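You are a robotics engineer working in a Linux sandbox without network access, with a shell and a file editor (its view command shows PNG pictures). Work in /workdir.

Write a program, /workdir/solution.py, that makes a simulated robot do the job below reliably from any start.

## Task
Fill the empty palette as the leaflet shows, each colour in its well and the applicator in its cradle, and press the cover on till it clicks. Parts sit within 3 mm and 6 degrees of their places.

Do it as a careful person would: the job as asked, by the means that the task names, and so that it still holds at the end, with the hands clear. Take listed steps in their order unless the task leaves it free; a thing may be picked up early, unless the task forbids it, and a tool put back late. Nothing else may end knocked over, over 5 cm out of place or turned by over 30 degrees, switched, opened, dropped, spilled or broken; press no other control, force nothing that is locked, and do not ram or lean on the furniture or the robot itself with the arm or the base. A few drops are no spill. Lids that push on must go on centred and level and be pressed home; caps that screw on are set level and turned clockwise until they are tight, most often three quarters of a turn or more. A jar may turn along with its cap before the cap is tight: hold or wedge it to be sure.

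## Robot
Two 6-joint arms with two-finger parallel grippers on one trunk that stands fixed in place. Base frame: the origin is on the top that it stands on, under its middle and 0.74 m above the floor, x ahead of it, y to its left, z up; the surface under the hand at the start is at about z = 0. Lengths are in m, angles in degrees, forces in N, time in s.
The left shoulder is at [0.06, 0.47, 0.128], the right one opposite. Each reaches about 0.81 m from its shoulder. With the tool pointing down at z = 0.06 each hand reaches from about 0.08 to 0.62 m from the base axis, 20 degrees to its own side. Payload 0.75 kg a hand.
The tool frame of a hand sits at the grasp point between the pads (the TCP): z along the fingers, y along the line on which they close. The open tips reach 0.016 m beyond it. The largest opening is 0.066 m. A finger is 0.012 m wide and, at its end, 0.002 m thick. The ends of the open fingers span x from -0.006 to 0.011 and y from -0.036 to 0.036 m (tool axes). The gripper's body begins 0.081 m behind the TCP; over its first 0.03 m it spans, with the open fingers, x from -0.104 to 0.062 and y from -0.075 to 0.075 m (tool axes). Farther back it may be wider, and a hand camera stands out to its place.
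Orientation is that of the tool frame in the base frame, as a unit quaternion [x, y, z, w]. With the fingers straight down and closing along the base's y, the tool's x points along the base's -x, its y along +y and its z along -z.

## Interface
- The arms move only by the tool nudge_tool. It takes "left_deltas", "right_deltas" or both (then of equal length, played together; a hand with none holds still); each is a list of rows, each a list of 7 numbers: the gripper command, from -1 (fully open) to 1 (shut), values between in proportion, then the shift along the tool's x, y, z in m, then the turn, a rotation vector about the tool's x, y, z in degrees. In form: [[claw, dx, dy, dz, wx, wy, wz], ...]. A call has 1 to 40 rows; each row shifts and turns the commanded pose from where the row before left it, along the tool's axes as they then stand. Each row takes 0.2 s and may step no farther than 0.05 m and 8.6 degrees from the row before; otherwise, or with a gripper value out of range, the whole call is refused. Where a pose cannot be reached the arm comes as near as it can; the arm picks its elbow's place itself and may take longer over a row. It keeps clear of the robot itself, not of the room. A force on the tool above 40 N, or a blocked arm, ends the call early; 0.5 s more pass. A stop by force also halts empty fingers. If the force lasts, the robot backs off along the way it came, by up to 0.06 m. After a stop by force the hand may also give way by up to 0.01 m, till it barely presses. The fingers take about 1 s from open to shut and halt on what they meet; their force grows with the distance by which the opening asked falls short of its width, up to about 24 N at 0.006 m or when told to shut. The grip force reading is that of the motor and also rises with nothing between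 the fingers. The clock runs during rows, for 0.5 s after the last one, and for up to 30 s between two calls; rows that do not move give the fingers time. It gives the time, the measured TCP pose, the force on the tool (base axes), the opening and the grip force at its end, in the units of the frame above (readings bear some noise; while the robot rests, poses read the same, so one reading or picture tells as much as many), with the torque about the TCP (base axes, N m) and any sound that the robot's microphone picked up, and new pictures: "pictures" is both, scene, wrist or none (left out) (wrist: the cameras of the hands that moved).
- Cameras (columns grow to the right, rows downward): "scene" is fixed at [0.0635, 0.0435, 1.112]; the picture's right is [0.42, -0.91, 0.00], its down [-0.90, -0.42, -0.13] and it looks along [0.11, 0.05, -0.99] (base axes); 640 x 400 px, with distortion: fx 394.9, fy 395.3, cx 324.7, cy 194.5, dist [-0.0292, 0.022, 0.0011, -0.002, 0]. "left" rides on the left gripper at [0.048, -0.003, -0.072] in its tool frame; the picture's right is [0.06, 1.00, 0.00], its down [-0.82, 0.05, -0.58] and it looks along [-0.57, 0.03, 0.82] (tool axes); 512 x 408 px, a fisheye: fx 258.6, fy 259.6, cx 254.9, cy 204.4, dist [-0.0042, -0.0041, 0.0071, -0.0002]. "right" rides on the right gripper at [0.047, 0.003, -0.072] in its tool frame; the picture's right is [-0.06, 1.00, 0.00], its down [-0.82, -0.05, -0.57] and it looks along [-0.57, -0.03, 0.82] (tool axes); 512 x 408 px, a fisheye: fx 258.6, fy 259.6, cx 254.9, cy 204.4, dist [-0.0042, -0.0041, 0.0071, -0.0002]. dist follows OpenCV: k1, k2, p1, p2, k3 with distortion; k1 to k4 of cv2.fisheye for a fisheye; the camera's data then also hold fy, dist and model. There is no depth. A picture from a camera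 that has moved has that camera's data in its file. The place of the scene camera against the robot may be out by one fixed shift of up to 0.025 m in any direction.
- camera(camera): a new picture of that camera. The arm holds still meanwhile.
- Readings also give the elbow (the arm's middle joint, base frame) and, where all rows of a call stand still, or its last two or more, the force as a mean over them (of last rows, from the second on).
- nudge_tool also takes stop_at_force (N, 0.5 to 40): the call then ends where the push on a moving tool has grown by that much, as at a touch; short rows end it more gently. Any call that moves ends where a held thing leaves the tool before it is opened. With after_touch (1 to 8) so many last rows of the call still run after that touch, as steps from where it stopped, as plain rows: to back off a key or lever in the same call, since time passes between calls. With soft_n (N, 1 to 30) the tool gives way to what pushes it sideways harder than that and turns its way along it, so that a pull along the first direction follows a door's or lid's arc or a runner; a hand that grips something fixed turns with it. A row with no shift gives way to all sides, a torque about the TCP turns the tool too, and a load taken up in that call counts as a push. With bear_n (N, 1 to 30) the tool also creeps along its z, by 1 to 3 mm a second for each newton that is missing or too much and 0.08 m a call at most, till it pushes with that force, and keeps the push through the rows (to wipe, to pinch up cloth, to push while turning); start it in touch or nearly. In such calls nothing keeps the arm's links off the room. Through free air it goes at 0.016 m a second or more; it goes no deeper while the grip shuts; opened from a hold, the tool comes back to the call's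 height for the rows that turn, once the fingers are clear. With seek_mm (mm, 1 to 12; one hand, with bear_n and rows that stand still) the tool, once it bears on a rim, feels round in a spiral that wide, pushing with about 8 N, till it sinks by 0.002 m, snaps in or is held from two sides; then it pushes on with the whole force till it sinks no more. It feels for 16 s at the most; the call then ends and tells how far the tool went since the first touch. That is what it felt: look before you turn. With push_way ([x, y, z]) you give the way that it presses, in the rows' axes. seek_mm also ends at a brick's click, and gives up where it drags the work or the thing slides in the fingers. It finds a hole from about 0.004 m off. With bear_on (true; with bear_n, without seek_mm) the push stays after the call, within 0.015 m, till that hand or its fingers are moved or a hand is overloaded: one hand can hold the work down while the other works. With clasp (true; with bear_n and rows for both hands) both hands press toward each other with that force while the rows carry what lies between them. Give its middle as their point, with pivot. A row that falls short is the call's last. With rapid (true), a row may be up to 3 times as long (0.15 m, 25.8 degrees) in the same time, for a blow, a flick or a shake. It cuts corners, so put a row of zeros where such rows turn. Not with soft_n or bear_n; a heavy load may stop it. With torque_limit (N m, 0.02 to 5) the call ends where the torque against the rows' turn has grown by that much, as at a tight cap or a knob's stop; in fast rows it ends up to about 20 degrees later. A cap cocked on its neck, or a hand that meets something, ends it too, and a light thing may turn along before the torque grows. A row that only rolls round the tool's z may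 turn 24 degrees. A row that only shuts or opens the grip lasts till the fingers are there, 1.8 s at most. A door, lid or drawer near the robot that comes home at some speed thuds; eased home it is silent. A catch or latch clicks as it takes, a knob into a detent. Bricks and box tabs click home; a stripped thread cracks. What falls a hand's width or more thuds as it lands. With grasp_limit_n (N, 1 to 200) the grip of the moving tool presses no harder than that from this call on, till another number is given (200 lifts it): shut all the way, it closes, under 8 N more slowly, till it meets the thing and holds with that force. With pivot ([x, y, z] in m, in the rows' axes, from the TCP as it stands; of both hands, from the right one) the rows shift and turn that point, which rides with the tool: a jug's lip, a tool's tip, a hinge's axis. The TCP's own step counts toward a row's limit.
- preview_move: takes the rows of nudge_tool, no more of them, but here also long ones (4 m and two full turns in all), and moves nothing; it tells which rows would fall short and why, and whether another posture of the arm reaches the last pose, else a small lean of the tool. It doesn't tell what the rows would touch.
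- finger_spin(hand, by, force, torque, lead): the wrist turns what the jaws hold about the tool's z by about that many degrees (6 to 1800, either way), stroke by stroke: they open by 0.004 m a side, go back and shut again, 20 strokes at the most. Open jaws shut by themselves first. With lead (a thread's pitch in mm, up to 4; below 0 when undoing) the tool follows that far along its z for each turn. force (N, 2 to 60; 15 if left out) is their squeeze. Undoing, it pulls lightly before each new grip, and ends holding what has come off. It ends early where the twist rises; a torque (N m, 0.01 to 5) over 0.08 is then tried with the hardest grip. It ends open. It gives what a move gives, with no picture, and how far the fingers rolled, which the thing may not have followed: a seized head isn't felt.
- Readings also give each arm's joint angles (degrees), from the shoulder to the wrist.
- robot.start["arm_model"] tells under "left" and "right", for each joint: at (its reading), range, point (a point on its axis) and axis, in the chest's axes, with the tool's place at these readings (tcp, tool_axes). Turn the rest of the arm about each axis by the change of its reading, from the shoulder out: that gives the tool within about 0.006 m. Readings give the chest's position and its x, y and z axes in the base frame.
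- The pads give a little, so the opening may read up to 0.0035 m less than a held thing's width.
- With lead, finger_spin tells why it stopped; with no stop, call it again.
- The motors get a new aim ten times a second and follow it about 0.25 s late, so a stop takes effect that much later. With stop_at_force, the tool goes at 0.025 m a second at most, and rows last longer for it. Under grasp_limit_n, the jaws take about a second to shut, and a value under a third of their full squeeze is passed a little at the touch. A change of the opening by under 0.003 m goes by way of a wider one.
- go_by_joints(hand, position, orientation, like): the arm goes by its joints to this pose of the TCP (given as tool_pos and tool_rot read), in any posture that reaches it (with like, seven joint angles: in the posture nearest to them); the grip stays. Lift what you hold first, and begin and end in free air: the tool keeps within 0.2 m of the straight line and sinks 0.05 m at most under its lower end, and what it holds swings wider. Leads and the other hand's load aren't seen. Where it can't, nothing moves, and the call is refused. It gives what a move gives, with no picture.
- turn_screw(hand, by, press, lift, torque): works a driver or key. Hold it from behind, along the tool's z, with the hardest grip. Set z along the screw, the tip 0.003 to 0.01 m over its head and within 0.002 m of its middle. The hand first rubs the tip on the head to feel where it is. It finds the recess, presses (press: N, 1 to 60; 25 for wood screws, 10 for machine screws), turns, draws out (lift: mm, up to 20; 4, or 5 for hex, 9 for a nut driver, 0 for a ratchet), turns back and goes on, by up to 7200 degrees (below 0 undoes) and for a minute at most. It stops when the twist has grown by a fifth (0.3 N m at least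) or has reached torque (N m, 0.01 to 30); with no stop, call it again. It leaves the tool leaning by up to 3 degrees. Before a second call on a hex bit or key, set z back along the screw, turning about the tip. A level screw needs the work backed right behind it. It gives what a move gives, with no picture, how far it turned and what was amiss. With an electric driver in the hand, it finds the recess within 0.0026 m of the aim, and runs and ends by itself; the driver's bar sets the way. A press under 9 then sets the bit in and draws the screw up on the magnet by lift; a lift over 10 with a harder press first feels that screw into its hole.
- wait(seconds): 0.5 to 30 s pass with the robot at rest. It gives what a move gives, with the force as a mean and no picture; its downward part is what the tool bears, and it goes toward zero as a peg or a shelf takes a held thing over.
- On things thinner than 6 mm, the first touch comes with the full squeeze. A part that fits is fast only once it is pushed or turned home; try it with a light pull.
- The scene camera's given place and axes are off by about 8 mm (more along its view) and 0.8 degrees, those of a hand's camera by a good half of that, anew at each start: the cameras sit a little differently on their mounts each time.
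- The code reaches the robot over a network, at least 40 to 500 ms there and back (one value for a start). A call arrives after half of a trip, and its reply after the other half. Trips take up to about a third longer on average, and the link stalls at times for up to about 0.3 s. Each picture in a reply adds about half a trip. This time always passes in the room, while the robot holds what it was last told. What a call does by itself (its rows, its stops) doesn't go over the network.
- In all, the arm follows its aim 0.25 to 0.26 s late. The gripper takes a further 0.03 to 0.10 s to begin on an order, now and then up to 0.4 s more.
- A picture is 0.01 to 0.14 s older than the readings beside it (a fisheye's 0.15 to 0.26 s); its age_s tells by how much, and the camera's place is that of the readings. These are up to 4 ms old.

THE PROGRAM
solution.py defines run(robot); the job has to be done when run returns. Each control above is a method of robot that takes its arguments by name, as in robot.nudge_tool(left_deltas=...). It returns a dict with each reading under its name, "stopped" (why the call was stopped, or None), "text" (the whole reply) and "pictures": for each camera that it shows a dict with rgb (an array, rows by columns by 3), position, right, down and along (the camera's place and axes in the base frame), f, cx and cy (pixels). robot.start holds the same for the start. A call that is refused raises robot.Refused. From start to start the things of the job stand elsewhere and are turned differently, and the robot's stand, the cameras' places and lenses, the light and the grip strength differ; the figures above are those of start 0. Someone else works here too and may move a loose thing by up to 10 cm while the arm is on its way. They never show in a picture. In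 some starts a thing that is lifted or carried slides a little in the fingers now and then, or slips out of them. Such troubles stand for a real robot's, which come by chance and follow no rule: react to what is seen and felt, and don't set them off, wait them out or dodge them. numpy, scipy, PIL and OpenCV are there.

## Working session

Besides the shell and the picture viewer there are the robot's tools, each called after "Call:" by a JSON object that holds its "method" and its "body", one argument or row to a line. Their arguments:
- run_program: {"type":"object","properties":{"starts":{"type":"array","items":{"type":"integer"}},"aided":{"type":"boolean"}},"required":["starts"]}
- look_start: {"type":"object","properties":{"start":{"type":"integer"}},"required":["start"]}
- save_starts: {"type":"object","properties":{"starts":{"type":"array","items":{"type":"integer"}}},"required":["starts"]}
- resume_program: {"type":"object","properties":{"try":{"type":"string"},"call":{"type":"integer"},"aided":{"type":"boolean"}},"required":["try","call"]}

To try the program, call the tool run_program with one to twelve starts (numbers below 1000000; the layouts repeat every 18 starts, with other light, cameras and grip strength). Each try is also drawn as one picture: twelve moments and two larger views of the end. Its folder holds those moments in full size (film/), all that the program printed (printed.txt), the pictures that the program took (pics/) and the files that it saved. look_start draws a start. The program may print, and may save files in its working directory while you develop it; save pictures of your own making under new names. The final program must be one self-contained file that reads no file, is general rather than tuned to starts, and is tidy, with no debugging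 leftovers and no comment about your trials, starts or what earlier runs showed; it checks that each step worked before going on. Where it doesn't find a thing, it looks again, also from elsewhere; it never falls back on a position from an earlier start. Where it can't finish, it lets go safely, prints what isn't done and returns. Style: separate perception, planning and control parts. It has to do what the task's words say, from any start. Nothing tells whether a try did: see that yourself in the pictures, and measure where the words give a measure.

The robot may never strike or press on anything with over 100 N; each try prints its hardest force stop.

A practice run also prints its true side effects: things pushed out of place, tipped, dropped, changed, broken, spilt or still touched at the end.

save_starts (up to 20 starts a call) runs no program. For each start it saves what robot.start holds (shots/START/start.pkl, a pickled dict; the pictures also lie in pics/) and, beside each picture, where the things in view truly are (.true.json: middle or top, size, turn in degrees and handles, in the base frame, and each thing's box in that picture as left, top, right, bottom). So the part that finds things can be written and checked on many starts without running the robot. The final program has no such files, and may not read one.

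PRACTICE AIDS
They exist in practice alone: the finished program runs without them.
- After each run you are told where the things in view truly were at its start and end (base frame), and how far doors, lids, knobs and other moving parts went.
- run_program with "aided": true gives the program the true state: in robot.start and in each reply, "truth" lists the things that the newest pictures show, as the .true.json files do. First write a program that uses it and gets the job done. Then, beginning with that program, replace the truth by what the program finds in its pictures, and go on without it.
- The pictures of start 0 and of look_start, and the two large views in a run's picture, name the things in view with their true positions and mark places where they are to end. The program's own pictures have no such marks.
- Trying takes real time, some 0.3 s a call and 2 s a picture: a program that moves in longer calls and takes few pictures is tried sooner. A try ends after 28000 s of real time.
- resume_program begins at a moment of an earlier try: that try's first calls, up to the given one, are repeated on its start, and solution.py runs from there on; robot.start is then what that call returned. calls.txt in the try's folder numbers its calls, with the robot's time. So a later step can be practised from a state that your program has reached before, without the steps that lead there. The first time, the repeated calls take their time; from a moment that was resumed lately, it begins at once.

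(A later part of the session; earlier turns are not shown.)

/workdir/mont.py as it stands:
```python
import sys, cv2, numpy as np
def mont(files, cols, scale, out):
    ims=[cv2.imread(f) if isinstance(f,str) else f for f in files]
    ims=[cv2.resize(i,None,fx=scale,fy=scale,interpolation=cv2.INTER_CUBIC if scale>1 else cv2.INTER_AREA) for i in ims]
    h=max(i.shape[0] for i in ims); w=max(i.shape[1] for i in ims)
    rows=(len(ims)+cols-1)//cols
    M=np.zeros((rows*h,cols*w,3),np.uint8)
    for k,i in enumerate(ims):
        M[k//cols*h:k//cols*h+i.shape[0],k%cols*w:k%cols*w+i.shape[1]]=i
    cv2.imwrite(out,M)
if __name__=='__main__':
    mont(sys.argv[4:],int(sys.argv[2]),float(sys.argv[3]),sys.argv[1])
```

View /workdir/v/a.png

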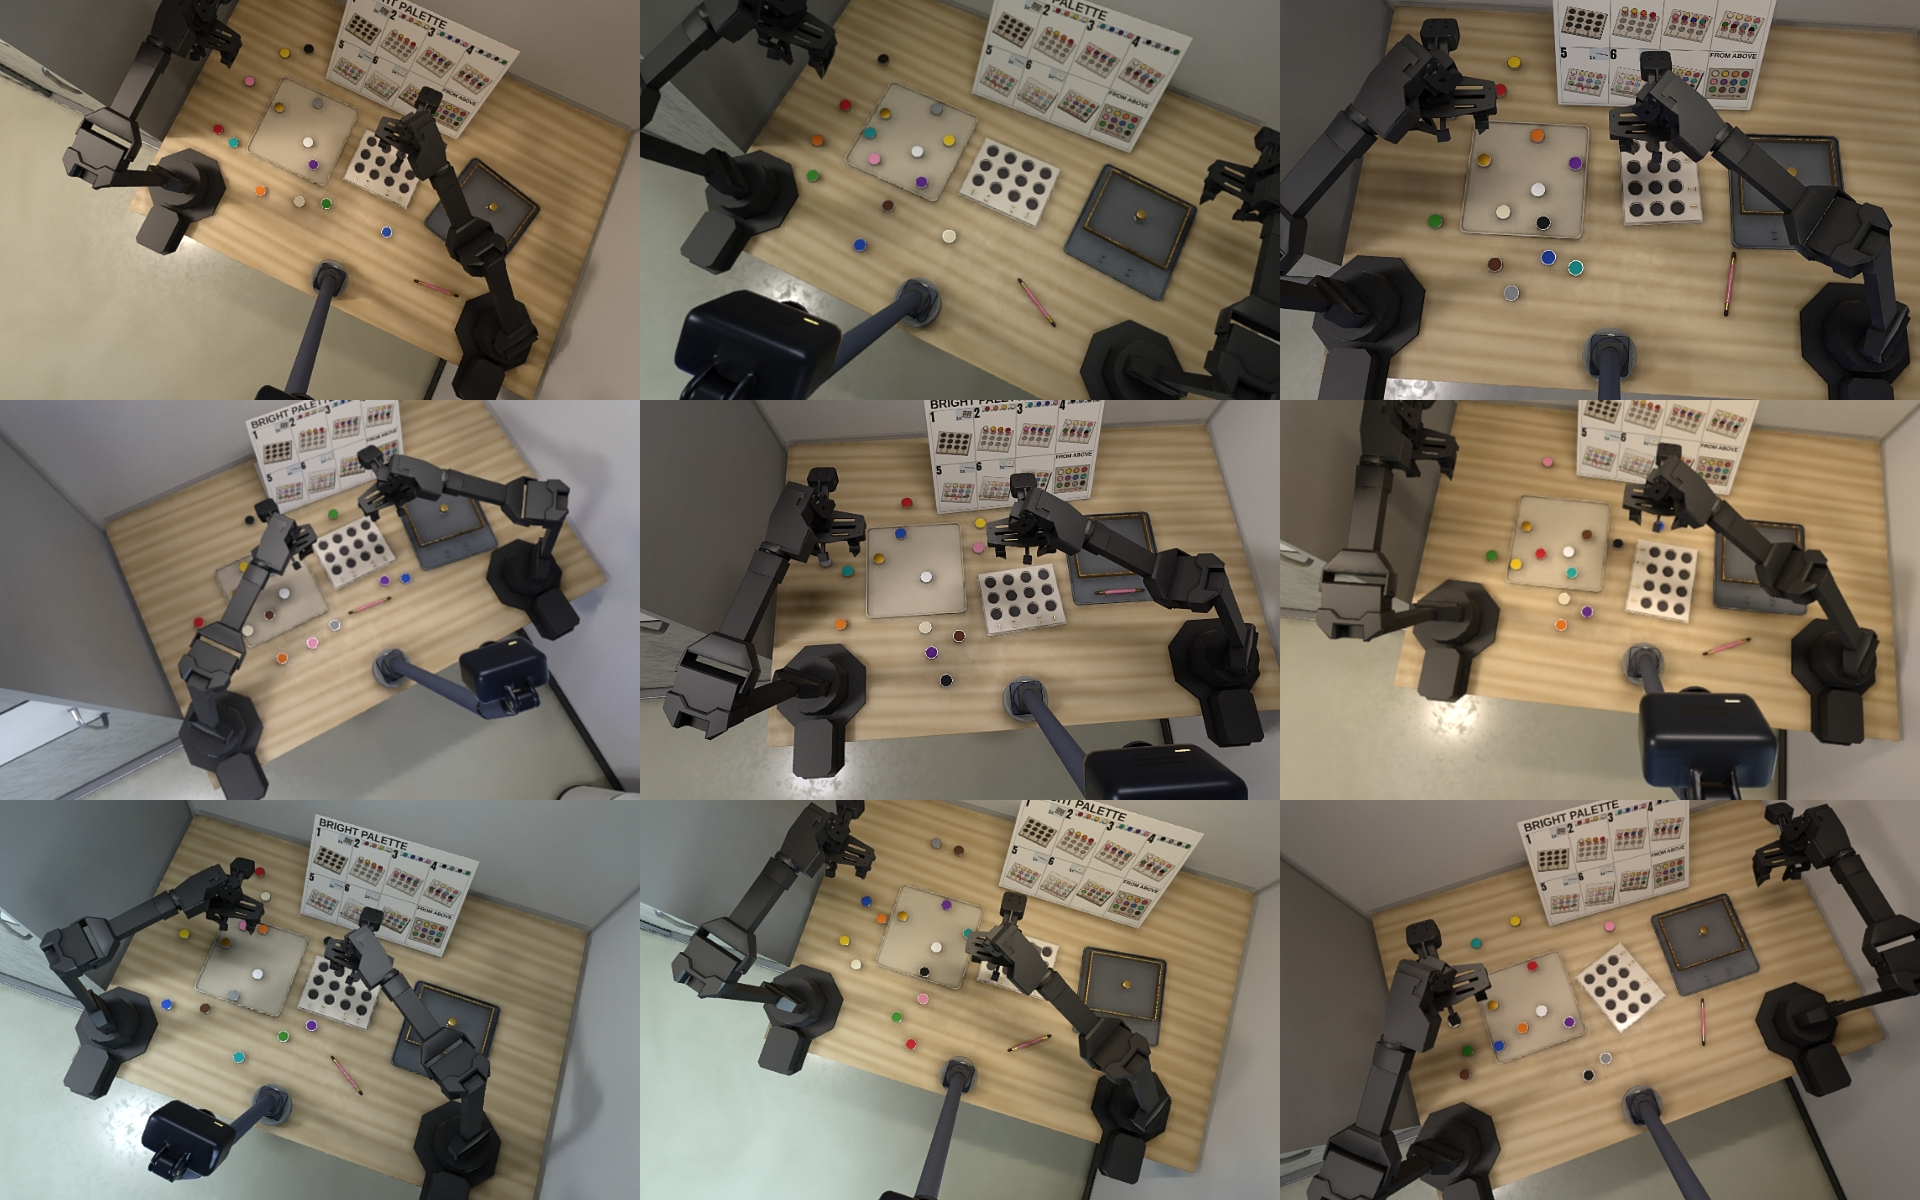

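View /workdir/v/b.png

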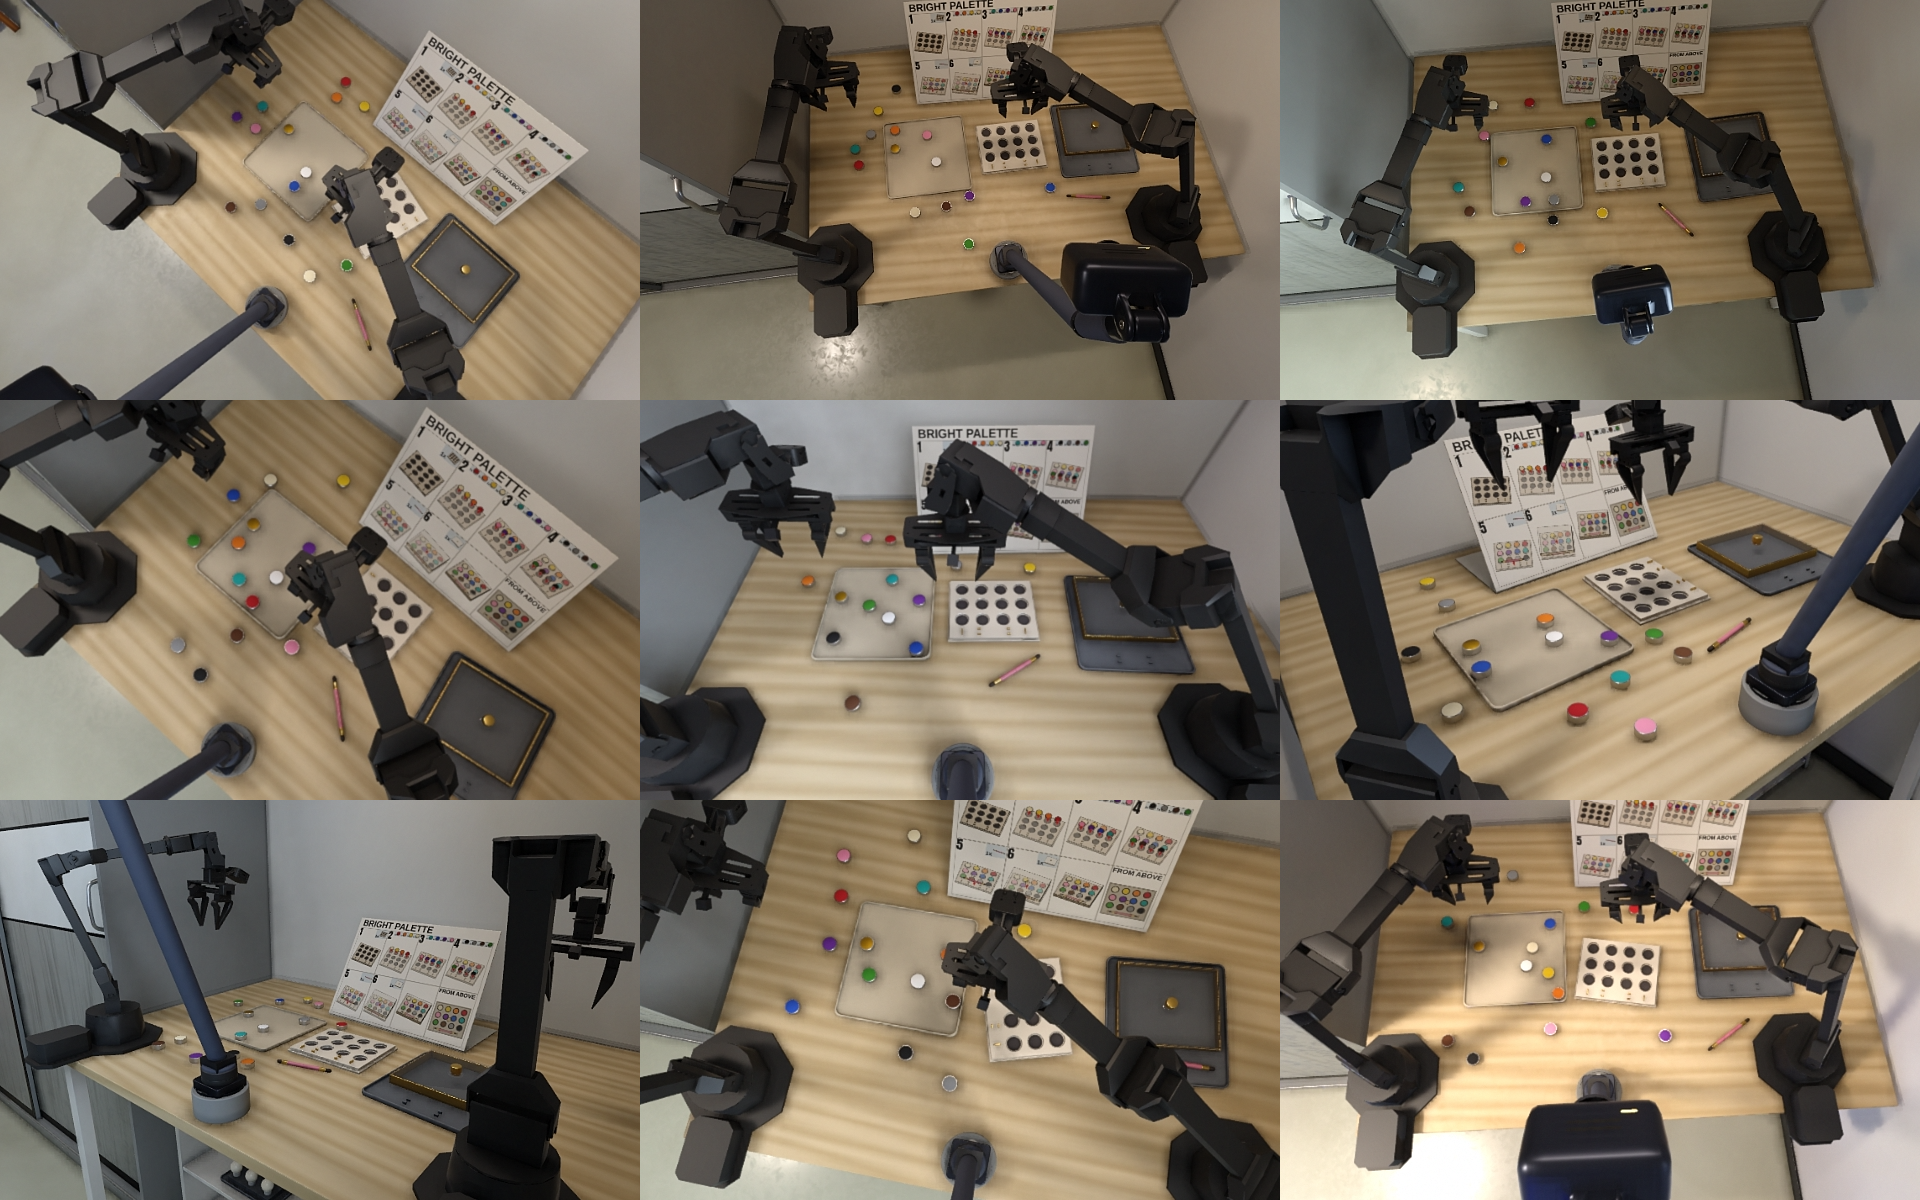

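View /workdir/v/c.png

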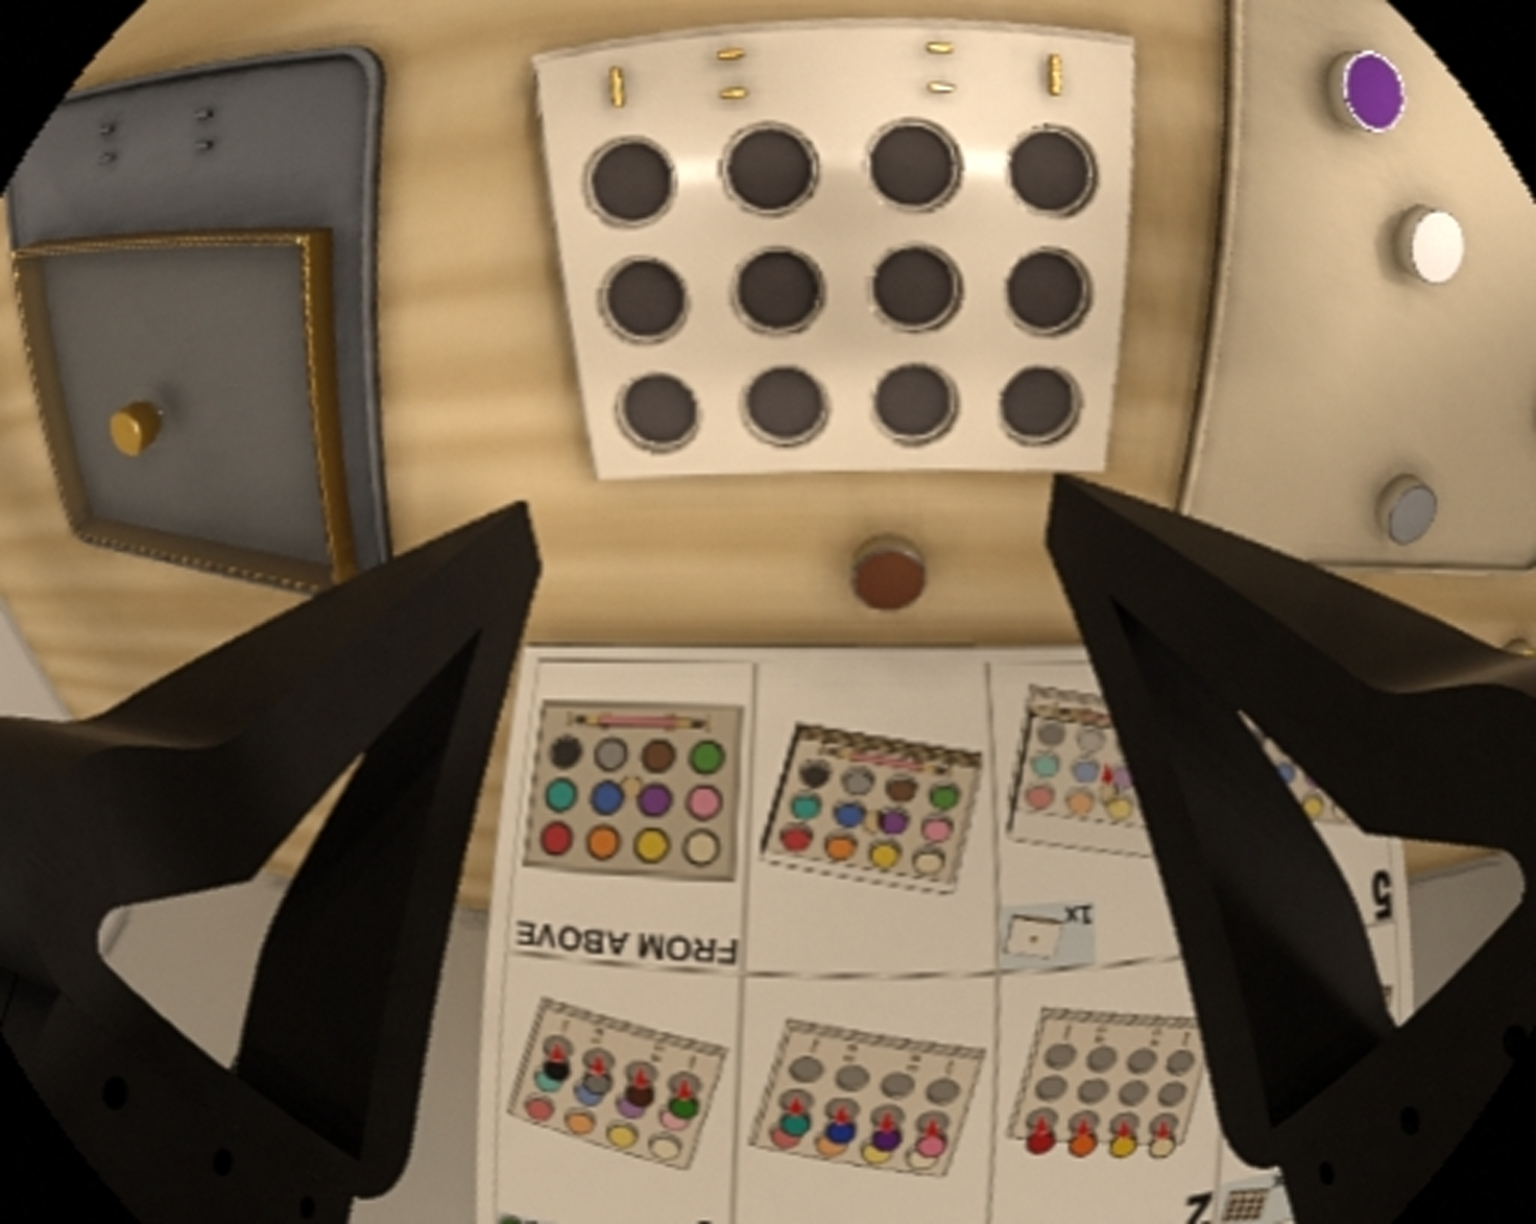

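```bash
cd /workdir; cat > truth.py <<'E'
import json,glob,pickle
def truth(s):
    T={}
    for c in ('scene','left','right'):
        for t in json.load(open(f'shots/{s}/pics/000_{c}.true.json'))['things']:
            T[t['name']]=t
    return T
def start(s): return pickle.load(open(f'shots/{s}/start.pkl','rb'))
if __name__=='__main__':
  names=set()
  for s in range(18):
    T=truth(s); d=start(s)
    names|=set(T)
    print('---',s, 'cam',d['pictures']['scene']['position'],d['pictures']['scene']['f'],'L',d['left_tool_pos'],'R',d['right_tool_pos'], 'wf',d['pictures']['left']['f'],d['pictures']['right']['f'])
    for n,t in T.items():
        if 'pan' not in n: print('   ',n,t['centre'],t['size'],t['yaw'],t['foot_top_z'], {k:v for k,v in t.items() if k not in('name','centre','size','yaw','foot_top_z','box','tilt')})
    print('    ',' '.join(f"{n.split()[0]}({t['centre'][0]:.2f},{t['centre'][1]:.2f})" for n,t in T.items() if 'pan' in n))
  print(names)
E
python3 truth.py
```

```text
--- 0 cam [0.0635 0.0435 1.112 ] 394.9 L [0.3542, 0.4531, 0.2606] R [0.3504, -0.0234, 0.2067] wf 258.6 258.6
    empty palette [0.345, -0.018, 0.009] [0.2, 0.164, 0.017] -90.0 [0.0, 0.017] {}
    double-ended applicator [0.098, -0.278, 0.005] [0.13, 0.009, 0.009] 95.0 [0.0, 0.009] {}
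    clear palette cover [0.364, -0.325, 0.024] [0.2, 0.164, 0.04] -104.0 [0.004, 0.044] {}
     cream(0.15,0.16) yellow(0.53,0.39) orange(0.14,0.28) red(0.24,0.46) pink(0.41,0.45) purple(0.27,0.17) blue(0.18,-0.09) teal(0.23,0.41) green(0.18,0.09) brown(0.47,-0.00) grey(0.43,0.24) black(0.57,0.33) gold(0.38,0.33)
--- 1 cam [-0.0625 -0.1345  1.0754] 473.6 L [0.266, 0.3239, 0.3394] R [0.3945, -0.4699, 0.2017] wf 258.6 258.6
    empty palette [0.345, -0.068, 0.009] [0.2, 0.164, 0.017] -90.0 [0.0, 0.017] {}
    double-ended applicator [0.111, -0.231, 0.005] [0.13, 0.009, 0.009] 61.0 [0.0, 0.009] {}
    clear palette cover [0.385, -0.369, 0.024] [0.2, 0.164, 0.04] -94.0 [0.004, 0.044] {}
    palette cover tray [0.357, -0.368, 0.005] [0.24, 0.25, 0.01] -94.0 [0.0, 0.01] {}
     cream(0.16,0.00) yellow(0.38,0.11) orange(0.24,0.40) red(0.35,0.39) pink(0.26,0.25) purple(0.25,0.12) blue(0.06,0.18) teal(0.31,0.29) green(0.16,0.36) brown(0.17,0.16) grey(0.44,0.17) black(0.52,0.36)
--- 2 cam [-0.0116  0.0116  1.0477] 526.4 L [0.3272, 0.2612, 0.2913] R [0.3465, -0.0563, 0.2084] wf 258.6 258.6
    empty palette [0.362, -0.086, 0.009] [0.2, 0.164, 0.017] 6.0 [0.0, 0.017] {}
    double-ended applicator [0.149, -0.23, 0.005] [0.13, 0.009, 0.009] 172.0 [0.0, 0.009] {}
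    clear palette cover [0.377, -0.351, 0.024] [0.2, 0.164, 0.04] -88.0 [0.004, 0.044] {}
     cream(0.27,0.23) yellow(0.61,0.25) orange(0.44,0.18) red(0.54,0.27) pink(0.48,0.37) purple(0.38,0.09) blue(0.18,0.13) teal(0.16,0.07) green(0.24,0.37) brown(0.16,0.23) grey(0.10,0.20) black(0.25,0.15) gold(0.38,0.28)
--- 3 cam [-0.0891  0.2395  1.3758] 506.6 L [0.3269, 0.1321, 0.208] R [0.3254, -0.1357, 0.2493] wf 258.6 258.6
    empty palette [0.345, -0.068, 0.009] [0.2, 0.164, 0.017] -90.0 [0.0, 0.017] {}
    double-ended applicator [0.181, -0.034, 0.005] [0.13, 0.009, 0.009] -96.0 [0.0, 0.009] {}
    clear palette cover [0.333, -0.357, 0.024] [0.2, 0.164, 0.04] -98.0 [0.004, 0.044] {}
     cream(0.27,0.30) yellow(0.44,0.23) orange(0.16,0.25) red(0.35,0.41) pink(0.16,0.16) purple(0.23,-0.10) blue(0.20,-0.16) teal(0.40,0.17) green(0.47,-0.07) brown(0.28,0.23) grey(0.17,0.08) black(0.56,0.16) white(0.32,0.16)
--- 4 cam [-0.09    0.1433  1.0522] 428.5 L [0.301, 0.3775, 0.2382] R [0.286, -0.0038, 0.2075] wf 258.6 258.6
    empty palette [0.247, -0.021, 0.009] [0.2, 0.164, 0.017] -85.0 [0.0, 0.017] {}
    double-ended applicator [0.248, -0.272, 0.009] [0.13, 0.009, 0.009] -90.0 [0.004, 0.013] {}
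    clear palette cover [0.373, -0.272, 0.024] [0.2, 0.164, 0.04] -90.0 [0.004, 0.044] {}
     cream(0.19,0.22) yellow(0.46,0.07) orange(0.21,0.43) red(0.54,0.26) pink(0.39,0.08) purple(0.12,0.21) blue(0.44,0.28) teal(0.35,0.41) green(0.40,-0.10) brown(0.16,0.14) grey(0.38,0.47) black(0.06,0.18) gold(0.38,0.33)
--- 5 cam [-0.095   0.0838  1.056 ] 420.0 L [0.32, 0.4805, 0.2692] R [0.2867, 0.0095, 0.2075] wf 258.6 258.6
    empty palette [0.221, -0.034, 0.009] [0.2, 0.164, 0.017] 175.0 [0.0, 0.017] {}
    double-ended applicator [0.067, -0.206, 0.005] [0.13, 0.009, 0.009] -66.0 [0.0, 0.009] {}
    clear palette cover [0.317, -0.284, 0.024] [0.2, 0.164, 0.04] -89.0 [0.004, 0.044] {}
     cream(0.14,0.21) yellow(0.22,0.34) orange(0.07,0.21) red(0.25,0.28) pink(0.52,0.31) purple(0.12,0.15) blue(0.37,-0.01) teal(0.21,0.20) green(0.24,0.41) brown(0.32,0.17) grey(0.42,0.01) black(0.30,0.09) white(0.27,0.21)
--- 6 cam [-0.0898 -0.1804  1.3719] 526.4 L [0.3618, 0.2085, 0.2088] R [0.3348, -0.1071, 0.2082] wf 258.6 258.6
    empty palette [0.345, -0.068, 0.009] [0.2, 0.164, 0.017] -90.0 [0.0, 0.017] {}
    double-ended applicator [0.135, -0.153, 0.005] [0.13, 0.009, 0.009] -123.0 [0.0, 0.009] {}
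    clear palette cover [0.351, -0.371, 0.024] [0.2, 0.164, 0.04] -91.0 [0.004, 0.044] {}
     cream(0.55,0.23) yellow(0.36,0.41) orange(0.45,0.20) red(0.62,0.28) pink(0.44,0.25) purple(0.23,-0.02) blue(0.16,0.37) teal(0.09,0.13) green(0.18,0.04) brown(0.18,0.26) grey(0.24,0.20) black(0.47,0.01) white(0.32,0.16)
--- 7 cam [0.0733 0.0081 1.102 ] 393.2 L [0.3868, 0.3811, 0.2318] R [0.2861, -0.0167, 0.2293] wf 258.6 258.6
    empty palette [0.345, -0.068, 0.009] [0.2, 0.164, 0.017] -90.0 [0.0, 0.017] {}
    double-ended applicator [0.138, -0.16, 0.005] [0.13, 0.009, 0.009] -54.0 [0.0, 0.009] {}
    clear palette cover [0.366, -0.365, 0.024] [0.2, 0.164, 0.04] -83.0 [0.004, 0.044] {}
     cream(0.21,0.36) yellow(0.26,0.42) orange(0.35,0.34) red(0.04,0.15) pink(0.17,0.16) purple(0.44,0.17) blue(0.39,0.40) teal(0.38,0.09) green(0.10,0.21) brown(0.61,0.19) grey(0.61,0.26) black(0.24,0.17) gold(0.38,0.28)
--- 8 cam [0.0601 0.0679 1.0594] 396.9 L [0.3117, 0.2799, 0.3295] R [0.3951, -0.4696, 0.2021] wf 258.6 258.6
    empty palette [0.311, -0.058, 0.009] [0.2, 0.164, 0.017] 19.0 [0.0, 0.017] {}
    double-ended applicator [0.145, -0.233, 0.005] [0.13, 0.009, 0.009] 159.0 [0.0, 0.009] {}
    clear palette cover [0.377, -0.324, 0.024] [0.2, 0.164, 0.04] -91.0 [0.004, 0.044] {}
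    palette cover tray [0.349, -0.324, 0.005] [0.24, 0.25, 0.01] -91.0 [0.0, 0.01] {}
     cream(0.37,0.39) yellow(0.59,0.16) orange(0.29,0.23) red(0.44,0.15) pink(0.48,-0.09) purple(0.26,0.10) blue(0.27,0.30) teal(0.56,0.28) green(0.28,0.38) brown(0.23,0.40) grey(0.14,0.05) black(0.12,0.10)
--- 9 cam [ 0.1199 -0.0848  1.058 ] 404.4 L [0.3475, 0.3248, 0.2932] R [0.2868, -0.0143, 0.2076] wf 258.6 258.6
    empty palette [0.368, -0.053, 0.009] [0.2, 0.164, 0.017] -17.0 [0.0, 0.017] {}
    double-ended applicator [0.124, -0.199, 0.005] [0.13, 0.009, 0.009] -119.0 [0.0, 0.009] {}
    clear palette cover [0.392, -0.301, 0.024] [0.2, 0.164, 0.04] -92.0 [0.004, 0.044] {}
     cream(0.12,-0.03) yellow(0.57,0.17) orange(0.54,0.25) red(0.59,0.26) pink(0.32,0.35) purple(0.31,0.42) blue(0.27,0.16) teal(0.38,0.39) green(0.21,-0.08) brown(0.12,0.25) grey(0.17,0.19) black(0.15,0.07) white(0.32,0.16)
--- 10 cam [-0.1231  0.1412  1.0326] 370.2 L [0.377, 0.371, 0.2822] R [0.3454, -0.0628, 0.2071] wf 258.6 258.6
    empty palette [0.345, -0.068, 0.009] [0.2, 0.164, 0.017] -90.0 [0.0, 0.017] {}
    double-ended applicator [0.155, -0.268, 0.005] [0.13, 0.009, 0.009] 80.0 [0.0, 0.009] {}
    clear palette cover [0.37, -0.33, 0.024] [0.2, 0.164, 0.04] -92.0 [0.004, 0.044] {}
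     cream(0.17,0.24) yellow(0.52,0.33) orange(0.44,0.28) red(0.34,0.40) pink(0.41,0.18) purple(0.20,0.08) blue(0.20,-0.16) teal(0.39,0.40) green(0.06,0.10) brown(0.18,0.15) grey(0.44,0.35) black(0.59,0.27) gold(0.38,0.28)
--- 11 cam [-0.2106  0.0357  1.3866] 526.4 L [0.3738, 0.3304, 0.2553] R [0.3441, -0.0705, 0.2366] wf 258.6 258.6
    empty palette [0.345, -0.068, 0.009] [0.2, 0.164, 0.017] -90.0 [0.0, 0.017] {}
    double-ended applicator [0.165, -0.18, 0.005] [0.13, 0.009, 0.009] -141.0 [0.0, 0.009] {}
    clear palette cover [0.364, -0.364, 0.024] [0.2, 0.164, 0.04] -87.0 [0.004, 0.044] {}
     cream(0.56,0.31) yellow(0.20,0.02) orange(0.12,0.25) red(0.56,0.20) pink(0.46,0.33) purple(0.25,0.22) blue(0.43,0.16) teal(0.31,0.41) green(0.47,0.03) brown(0.24,0.38) grey(0.25,0.15) black(0.19,0.15) gold(0.38,0.28)
--- 12 cam [ 0.0939 -0.1175  1.0705] 521.6 L [0.3205, 0.3248, 0.2986] R [0.2864, 0.0123, 0.2105] wf 258.6 258.6
    empty palette [0.384, -0.049, 0.009] [0.2, 0.164, 0.017] 178.0 [0.0, 0.017] {}
    double-ended applicator [0.195, -0.109, 0.005] [0.13, 0.009, 0.009] 48.0 [0.0, 0.009] {}
    clear palette cover [0.362, -0.345, 0.024] [0.2, 0.164, 0.04] -83.0 [0.004, 0.044] {}
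     cream(0.48,0.33) yellow(0.59,0.20) orange(0.32,0.28) red(0.24,0.17) pink(0.23,0.04) purple(0.41,0.15) blue(0.40,0.36) teal(0.26,0.22) green(0.26,0.36) brown(0.17,0.14) grey(0.08,0.22) black(0.07,0.14) white(0.32,0.16)
--- 13 cam [-0.0659 -0.0018  0.6304] 325.6 L [0.3153, 0.2747, 0.2338] R [0.2871, 0.0061, 0.2067] wf 258.6 258.6
    empty palette [0.345, -0.068, 0.009] [0.2, 0.164, 0.017] -90.0 [0.0, 0.017] {}
    double-ended applicator [0.196, -0.108, 0.005] [0.13, 0.009, 0.009] 121.0 [0.0, 0.009] {}
    clear palette cover [0.341, -0.366, 0.024] [0.2, 0.164, 0.04] -93.0 [0.004, 0.044] {}
     cream(0.60,0.34) yellow(0.47,-0.17) orange(0.43,0.38) red(0.57,0.19) pink(0.57,0.26) purple(0.36,0.10) blue(0.24,0.10) teal(0.43,0.17) green(0.35,0.21) brown(0.13,0.21) grey(0.48,0.01) black(0.27,0.28) gold(0.38,0.28)
--- 14 cam [-0.3005  0.5098  0.4988] 526.4 L [0.2887, 0.2057, 0.3032] R [0.3456, -0.0637, 0.208] wf 258.6 258.6
    empty palette [0.37, -0.071, 0.009] [0.2, 0.164, 0.017] -3.0 [0.0, 0.017] {}
    double-ended applicator [0.161, -0.085, 0.005] [0.13, 0.009, 0.009] -80.0 [0.0, 0.009] {}
    clear palette cover [0.346, -0.368, 0.024] [0.2, 0.164, 0.04] -96.0 [0.004, 0.044] {}
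     cream(0.25,0.36) yellow(0.64,0.26) orange(0.37,0.15) red(0.15,0.23) pink(0.07,0.17) purple(0.26,0.09) blue(0.31,0.29) teal(0.17,0.14) green(0.23,0.02) brown(0.16,0.02) grey(0.53,0.26) black(0.42,0.37) white(0.32,0.16)
--- 15 cam [-0.4704 -0.5852  0.4318] 456.7 L [0.2842, 0.3554, 0.2786] R [0.3948, -0.4691, 0.2023] wf 258.6 258.6
    empty palette [0.345, -0.018, 0.009] [0.2, 0.164, 0.017] -90.0 [0.0, 0.017] {}
    double-ended applicator [0.219, -0.005, 0.005] [0.13, 0.009, 0.009] 104.0 [0.0, 0.009] {}
    clear palette cover [0.336, -0.295, 0.024] [0.2, 0.164, 0.04] -95.0 [0.004, 0.044] {}
    palette cover tray [0.309, -0.293, 0.005] [0.24, 0.25, 0.01] -95.0 [0.0, 0.01] {}
     cream(0.14,0.33) yellow(0.59,0.29) orange(0.15,0.09) red(0.46,0.07) pink(0.57,0.23) purple(0.10,0.21) blue(0.52,0.35) teal(0.24,0.22) green(0.44,0.44) brown(0.09,0.34) grey(0.42,0.17) black(0.16,0.15)
--- 16 cam [7.760e-02 4.000e-04 1.032e+00] 526.4 L [0.3442, 0.4399, 0.2568] R [0.2867, 0.0115, 0.2077] wf 258.6 258.6
    empty palette [0.304, -0.057, 0.009] [0.2, 0.164, 0.017] -164.0 [0.0, 0.017] {}
    double-ended applicator [0.251, -0.372, 0.009] [0.13, 0.009, 0.009] -90.0 [0.004, 0.013] {}
    clear palette cover [0.358, -0.331, 0.024] [0.2, 0.164, 0.04] -84.0 [0.004, 0.044] {}
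     cream(0.64,0.24) yellow(0.46,-0.03) orange(0.38,0.12) red(0.47,0.36) pink(0.56,0.38) purple(0.36,0.36) blue(0.22,0.40) teal(0.52,0.20) green(0.31,0.26) brown(0.29,0.09) grey(0.13,0.06) black(0.17,0.16) white(0.32,0.16)
--- 17 cam [-0.0979 -0.0168  1.0328] 440.3 L [0.3948, 0.248, 0.2096] R [0.3361, -0.1021, 0.2085] wf 258.6 258.6
    empty palette [0.293, -0.062, 0.009] [0.2, 0.164, 0.017] -100.0 [0.0, 0.017] {}
    double-ended applicator [0.12, -0.313, 0.005] [0.13, 0.009, 0.009] 123.0 [0.0, 0.009] {}
    clear palette cover [0.362, -0.371, 0.024] [0.2, 0.164, 0.04] -91.0 [0.004, 0.044] {}
     cream(0.36,0.15) yellow(0.29,0.11) orange(0.24,0.09) red(0.46,-0.11) pink(0.15,0.11) purple(0.12,-0.16) blue(0.43,0.10) teal(0.45,0.37) green(0.48,0.02) brown(0.14,0.35) grey(0.58,0.20) black(0.09,0.29) gold(0.38,0.28)
{'gold eyeshadow pan', 'green eyeshadow pan', 'grey eyeshadow pan', 'white eyeshadow pan', 'cream eyeshadow pan', 'palette cover tray', 'yellow eyeshadow pan', 'blue eyeshadow pan', 'empty palette', 'purple eyeshadow pan', 'brown eyeshadow pan', 'red eyeshadow pan', 'clear palette cover', 'teal eyeshadow pan', 'double-ended applicator', 'orange eyeshadow pan', 'black eyeshadow pan', 'pink eyeshadow pan'}
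```

```bash
cd /workdir; python3 - <<'E'
import cv2
from mont import mont
ims=[cv2.rotate(cv2.imread(f'shots/{s}/pics/000_right.png'),cv2.ROTATE_180) for s in [2,3,4,5,6,7,9,10,11,12,13,16]]
mont(ims,4,1,'v/a.png')
E
```

```text
(no output)
```

View /workdir/v/a.png

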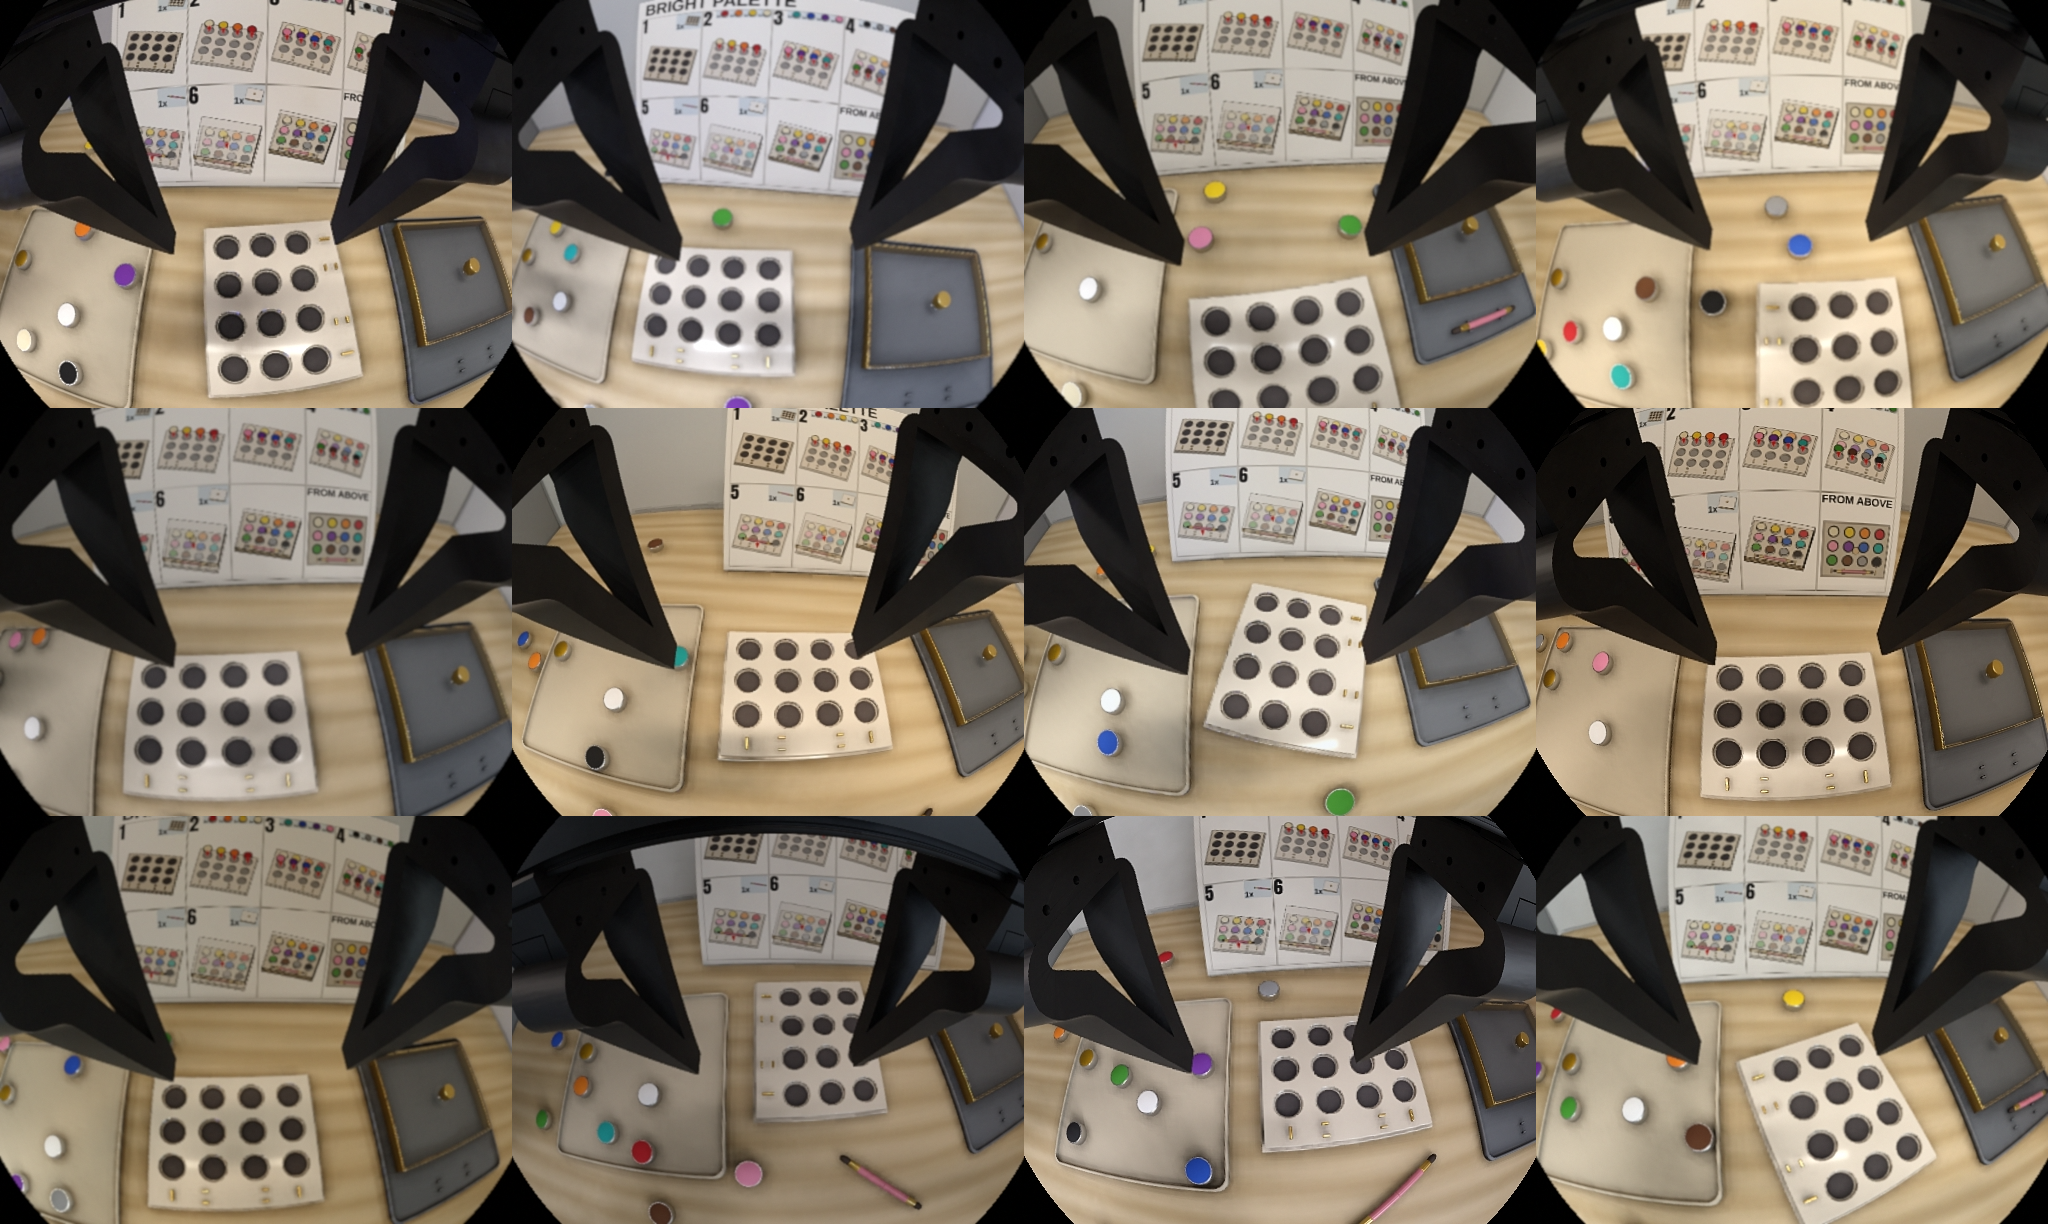

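```bash
cd /workdir; cat > explib.py <<'E'
import numpy as np, pickle, time, math
from scipy.spatial.transform import Rotation as Rot
np.set_printoptions(precision=4, suppress=True, linewidth=200)
LOG=[]
def strip(r):
    o={k:v for k,v in r.items() if k!='pictures'}
    o['pictures']={c:dict(p) for c,p in (r.get('pictures') or {}).items()}
    return o
def dump():
    pickle.dump(LOG,open('log.pkl','wb'))
def pose(r,h):
    return np.array(r[h+'_tool_pos']),Rot.from_quat(r[h+'_tool_rot']).as_matrix()
def down(yaw=0,tilt=0):
    R0=np.diag([-1.,1,-1])
    return Rot.from_euler('z',yaw,degrees=True).as_matrix()@Rot.from_euler('y',-tilt,degrees=True).as_matrix()@R0
def rows_to(p0,R0,p1,R1,claw,step=0.03,ang=8.0):
    rv=Rot.from_matrix(R0.T@R1).as_rotvec()
    n=max(1,int(np.ceil(np.linalg.norm(p1-p0)/step)),int(np.ceil(np.degrees(np.linalg.norm(rv))/ang)))
    rows=[];R=R0.copy();dR=Rot.from_rotvec(rv/n).as_matrix()
    for i in range(n):
        d=R.T@((p1-p0)/n)
        rows.append([claw,*map(float,d),*map(float,np.degrees(rv/n))]);R=R@dR
    return rows
class Arm:
    def __init__(s,robot,h):
        s.robot=robot;s.h=h;s.p,s.R=pose(robot.start,h);s.claw=-1;s.r=robot.start
    def go(s,p,R=None,claw=None,pic=None,tag='',step=0.03,hold=0,**kw):
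        if claw is not None:s.claw=claw
        p=np.array(p,float);R=s.R if R is None else R
        rows=rows_to(s.p,s.R,p,R,s.claw,step)+[[s.claw,0,0,0,0,0,0]]*hold
        if pic:kw['pictures']=pic
        r=s.robot.nudge_tool(**{s.h+'_deltas':rows},**kw)
        s.p,s.R,s.r=p,R,r
        mp,mR=pose(r,s.h)
        LOG.append(dict(tag=tag,h=s.h,cp=p,cR=R,r=strip(r)))
        print(tag,s.h,'t',r['t'],'cmd',p,'err mm',np.round((mp-p)*1e3,1),'rot',np.round(np.degrees(Rot.from_matrix(mR@R.T).as_rotvec()),1),'F',r[s.h+'_wrist_force'],'op',r[s.h+'_opening'],r['stopped'])
        return r
E
cat > e1.py <<'E'
def run(robot):
    LOG.append(dict(tag='start',r=strip(robot.start)))
    A=Arm(robot,'right');L=Arm(robot,'left')
    t0=time.time()
    r=A.go([0.33,-0.02,0.15],down(),pic='wrist',tag='a');print(r['text']);print(r.keys())
    r=A.go([0.33,-0.02,0.15],down(),tag='same')
    r=A.go([0.33,-0.02,0.15],down(),tag='same')
    A.go([0.33,-0.02,0.10],down(),pic='wrist',tag='b')
    A.go([0.33,-0.02,0.07],down(),pic='wrist',tag='c')
    A.go([0.28,-0.05,0.06],down(),pic='wrist',tag='cradle')
    A.go([0.28,-0.05,0.06],down(45,15),pic='wrist',tag='cradle2')
    A.go([0.28,-0.05,0.06],down(90,25),pic='wrist',tag='cradle3')
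    A.go([0.33,-0.1,0.10],down(45,0),pic='wrist',tag='d')
    for k in range(8): A.go(A.p+[0.001,0,0],tag='x+')
    for k in range(8): A.go(A.p+[-0.001,0,0],tag='x-')
    for k in range(8): A.go(A.p+[0,0,-0.001],tag='z-')
    for k in range(8): A.go(A.p+[0,0,0.001],tag='z+')
    A.go([0.40,-0.13,0.15],down(0,25),pic='wrist',tag='leaf')
    A.go([0.42,-0.10,0.2],down(0,25),pic='both',tag='leaf2')
    A.go([0.36,-0.32,0.14],down(0,0),pic='wrist',tag='cover')
    A.go([0.30,-0.25,0.08],down(0,20),pic='wrist',tag='cover2')
    A.go([0.15,-0.25,0.10],down(40,0),tag='x')
    A.go([0.10,-0.27,0.06],down(90,0),pic='wrist',tag='app')
    A.go([0.10,-0.27,0.06],down(90,0),claw=0,hold=4,pic='wrist',tag='app')
    A.go([0.10,-0.27,0.06],down(90,0),claw=1,hold=4,pic='both',tag='app')
    L.go([0.40,0.44,0.07],down(0,0),pic='wrist',tag='pan')
    L.go([0.40,0.44,0.045],down(0,0),pic='wrist',tag='pan')
    print('wall',time.time()-t0)
    r=robot.preview_move(left_deltas=[[-1,-0.3,0,0,0,0,0]]);print(r['text'],r.keys())
    dump()
E
cat explib.py e1.py > solution.py
```

```text
(no output)
```

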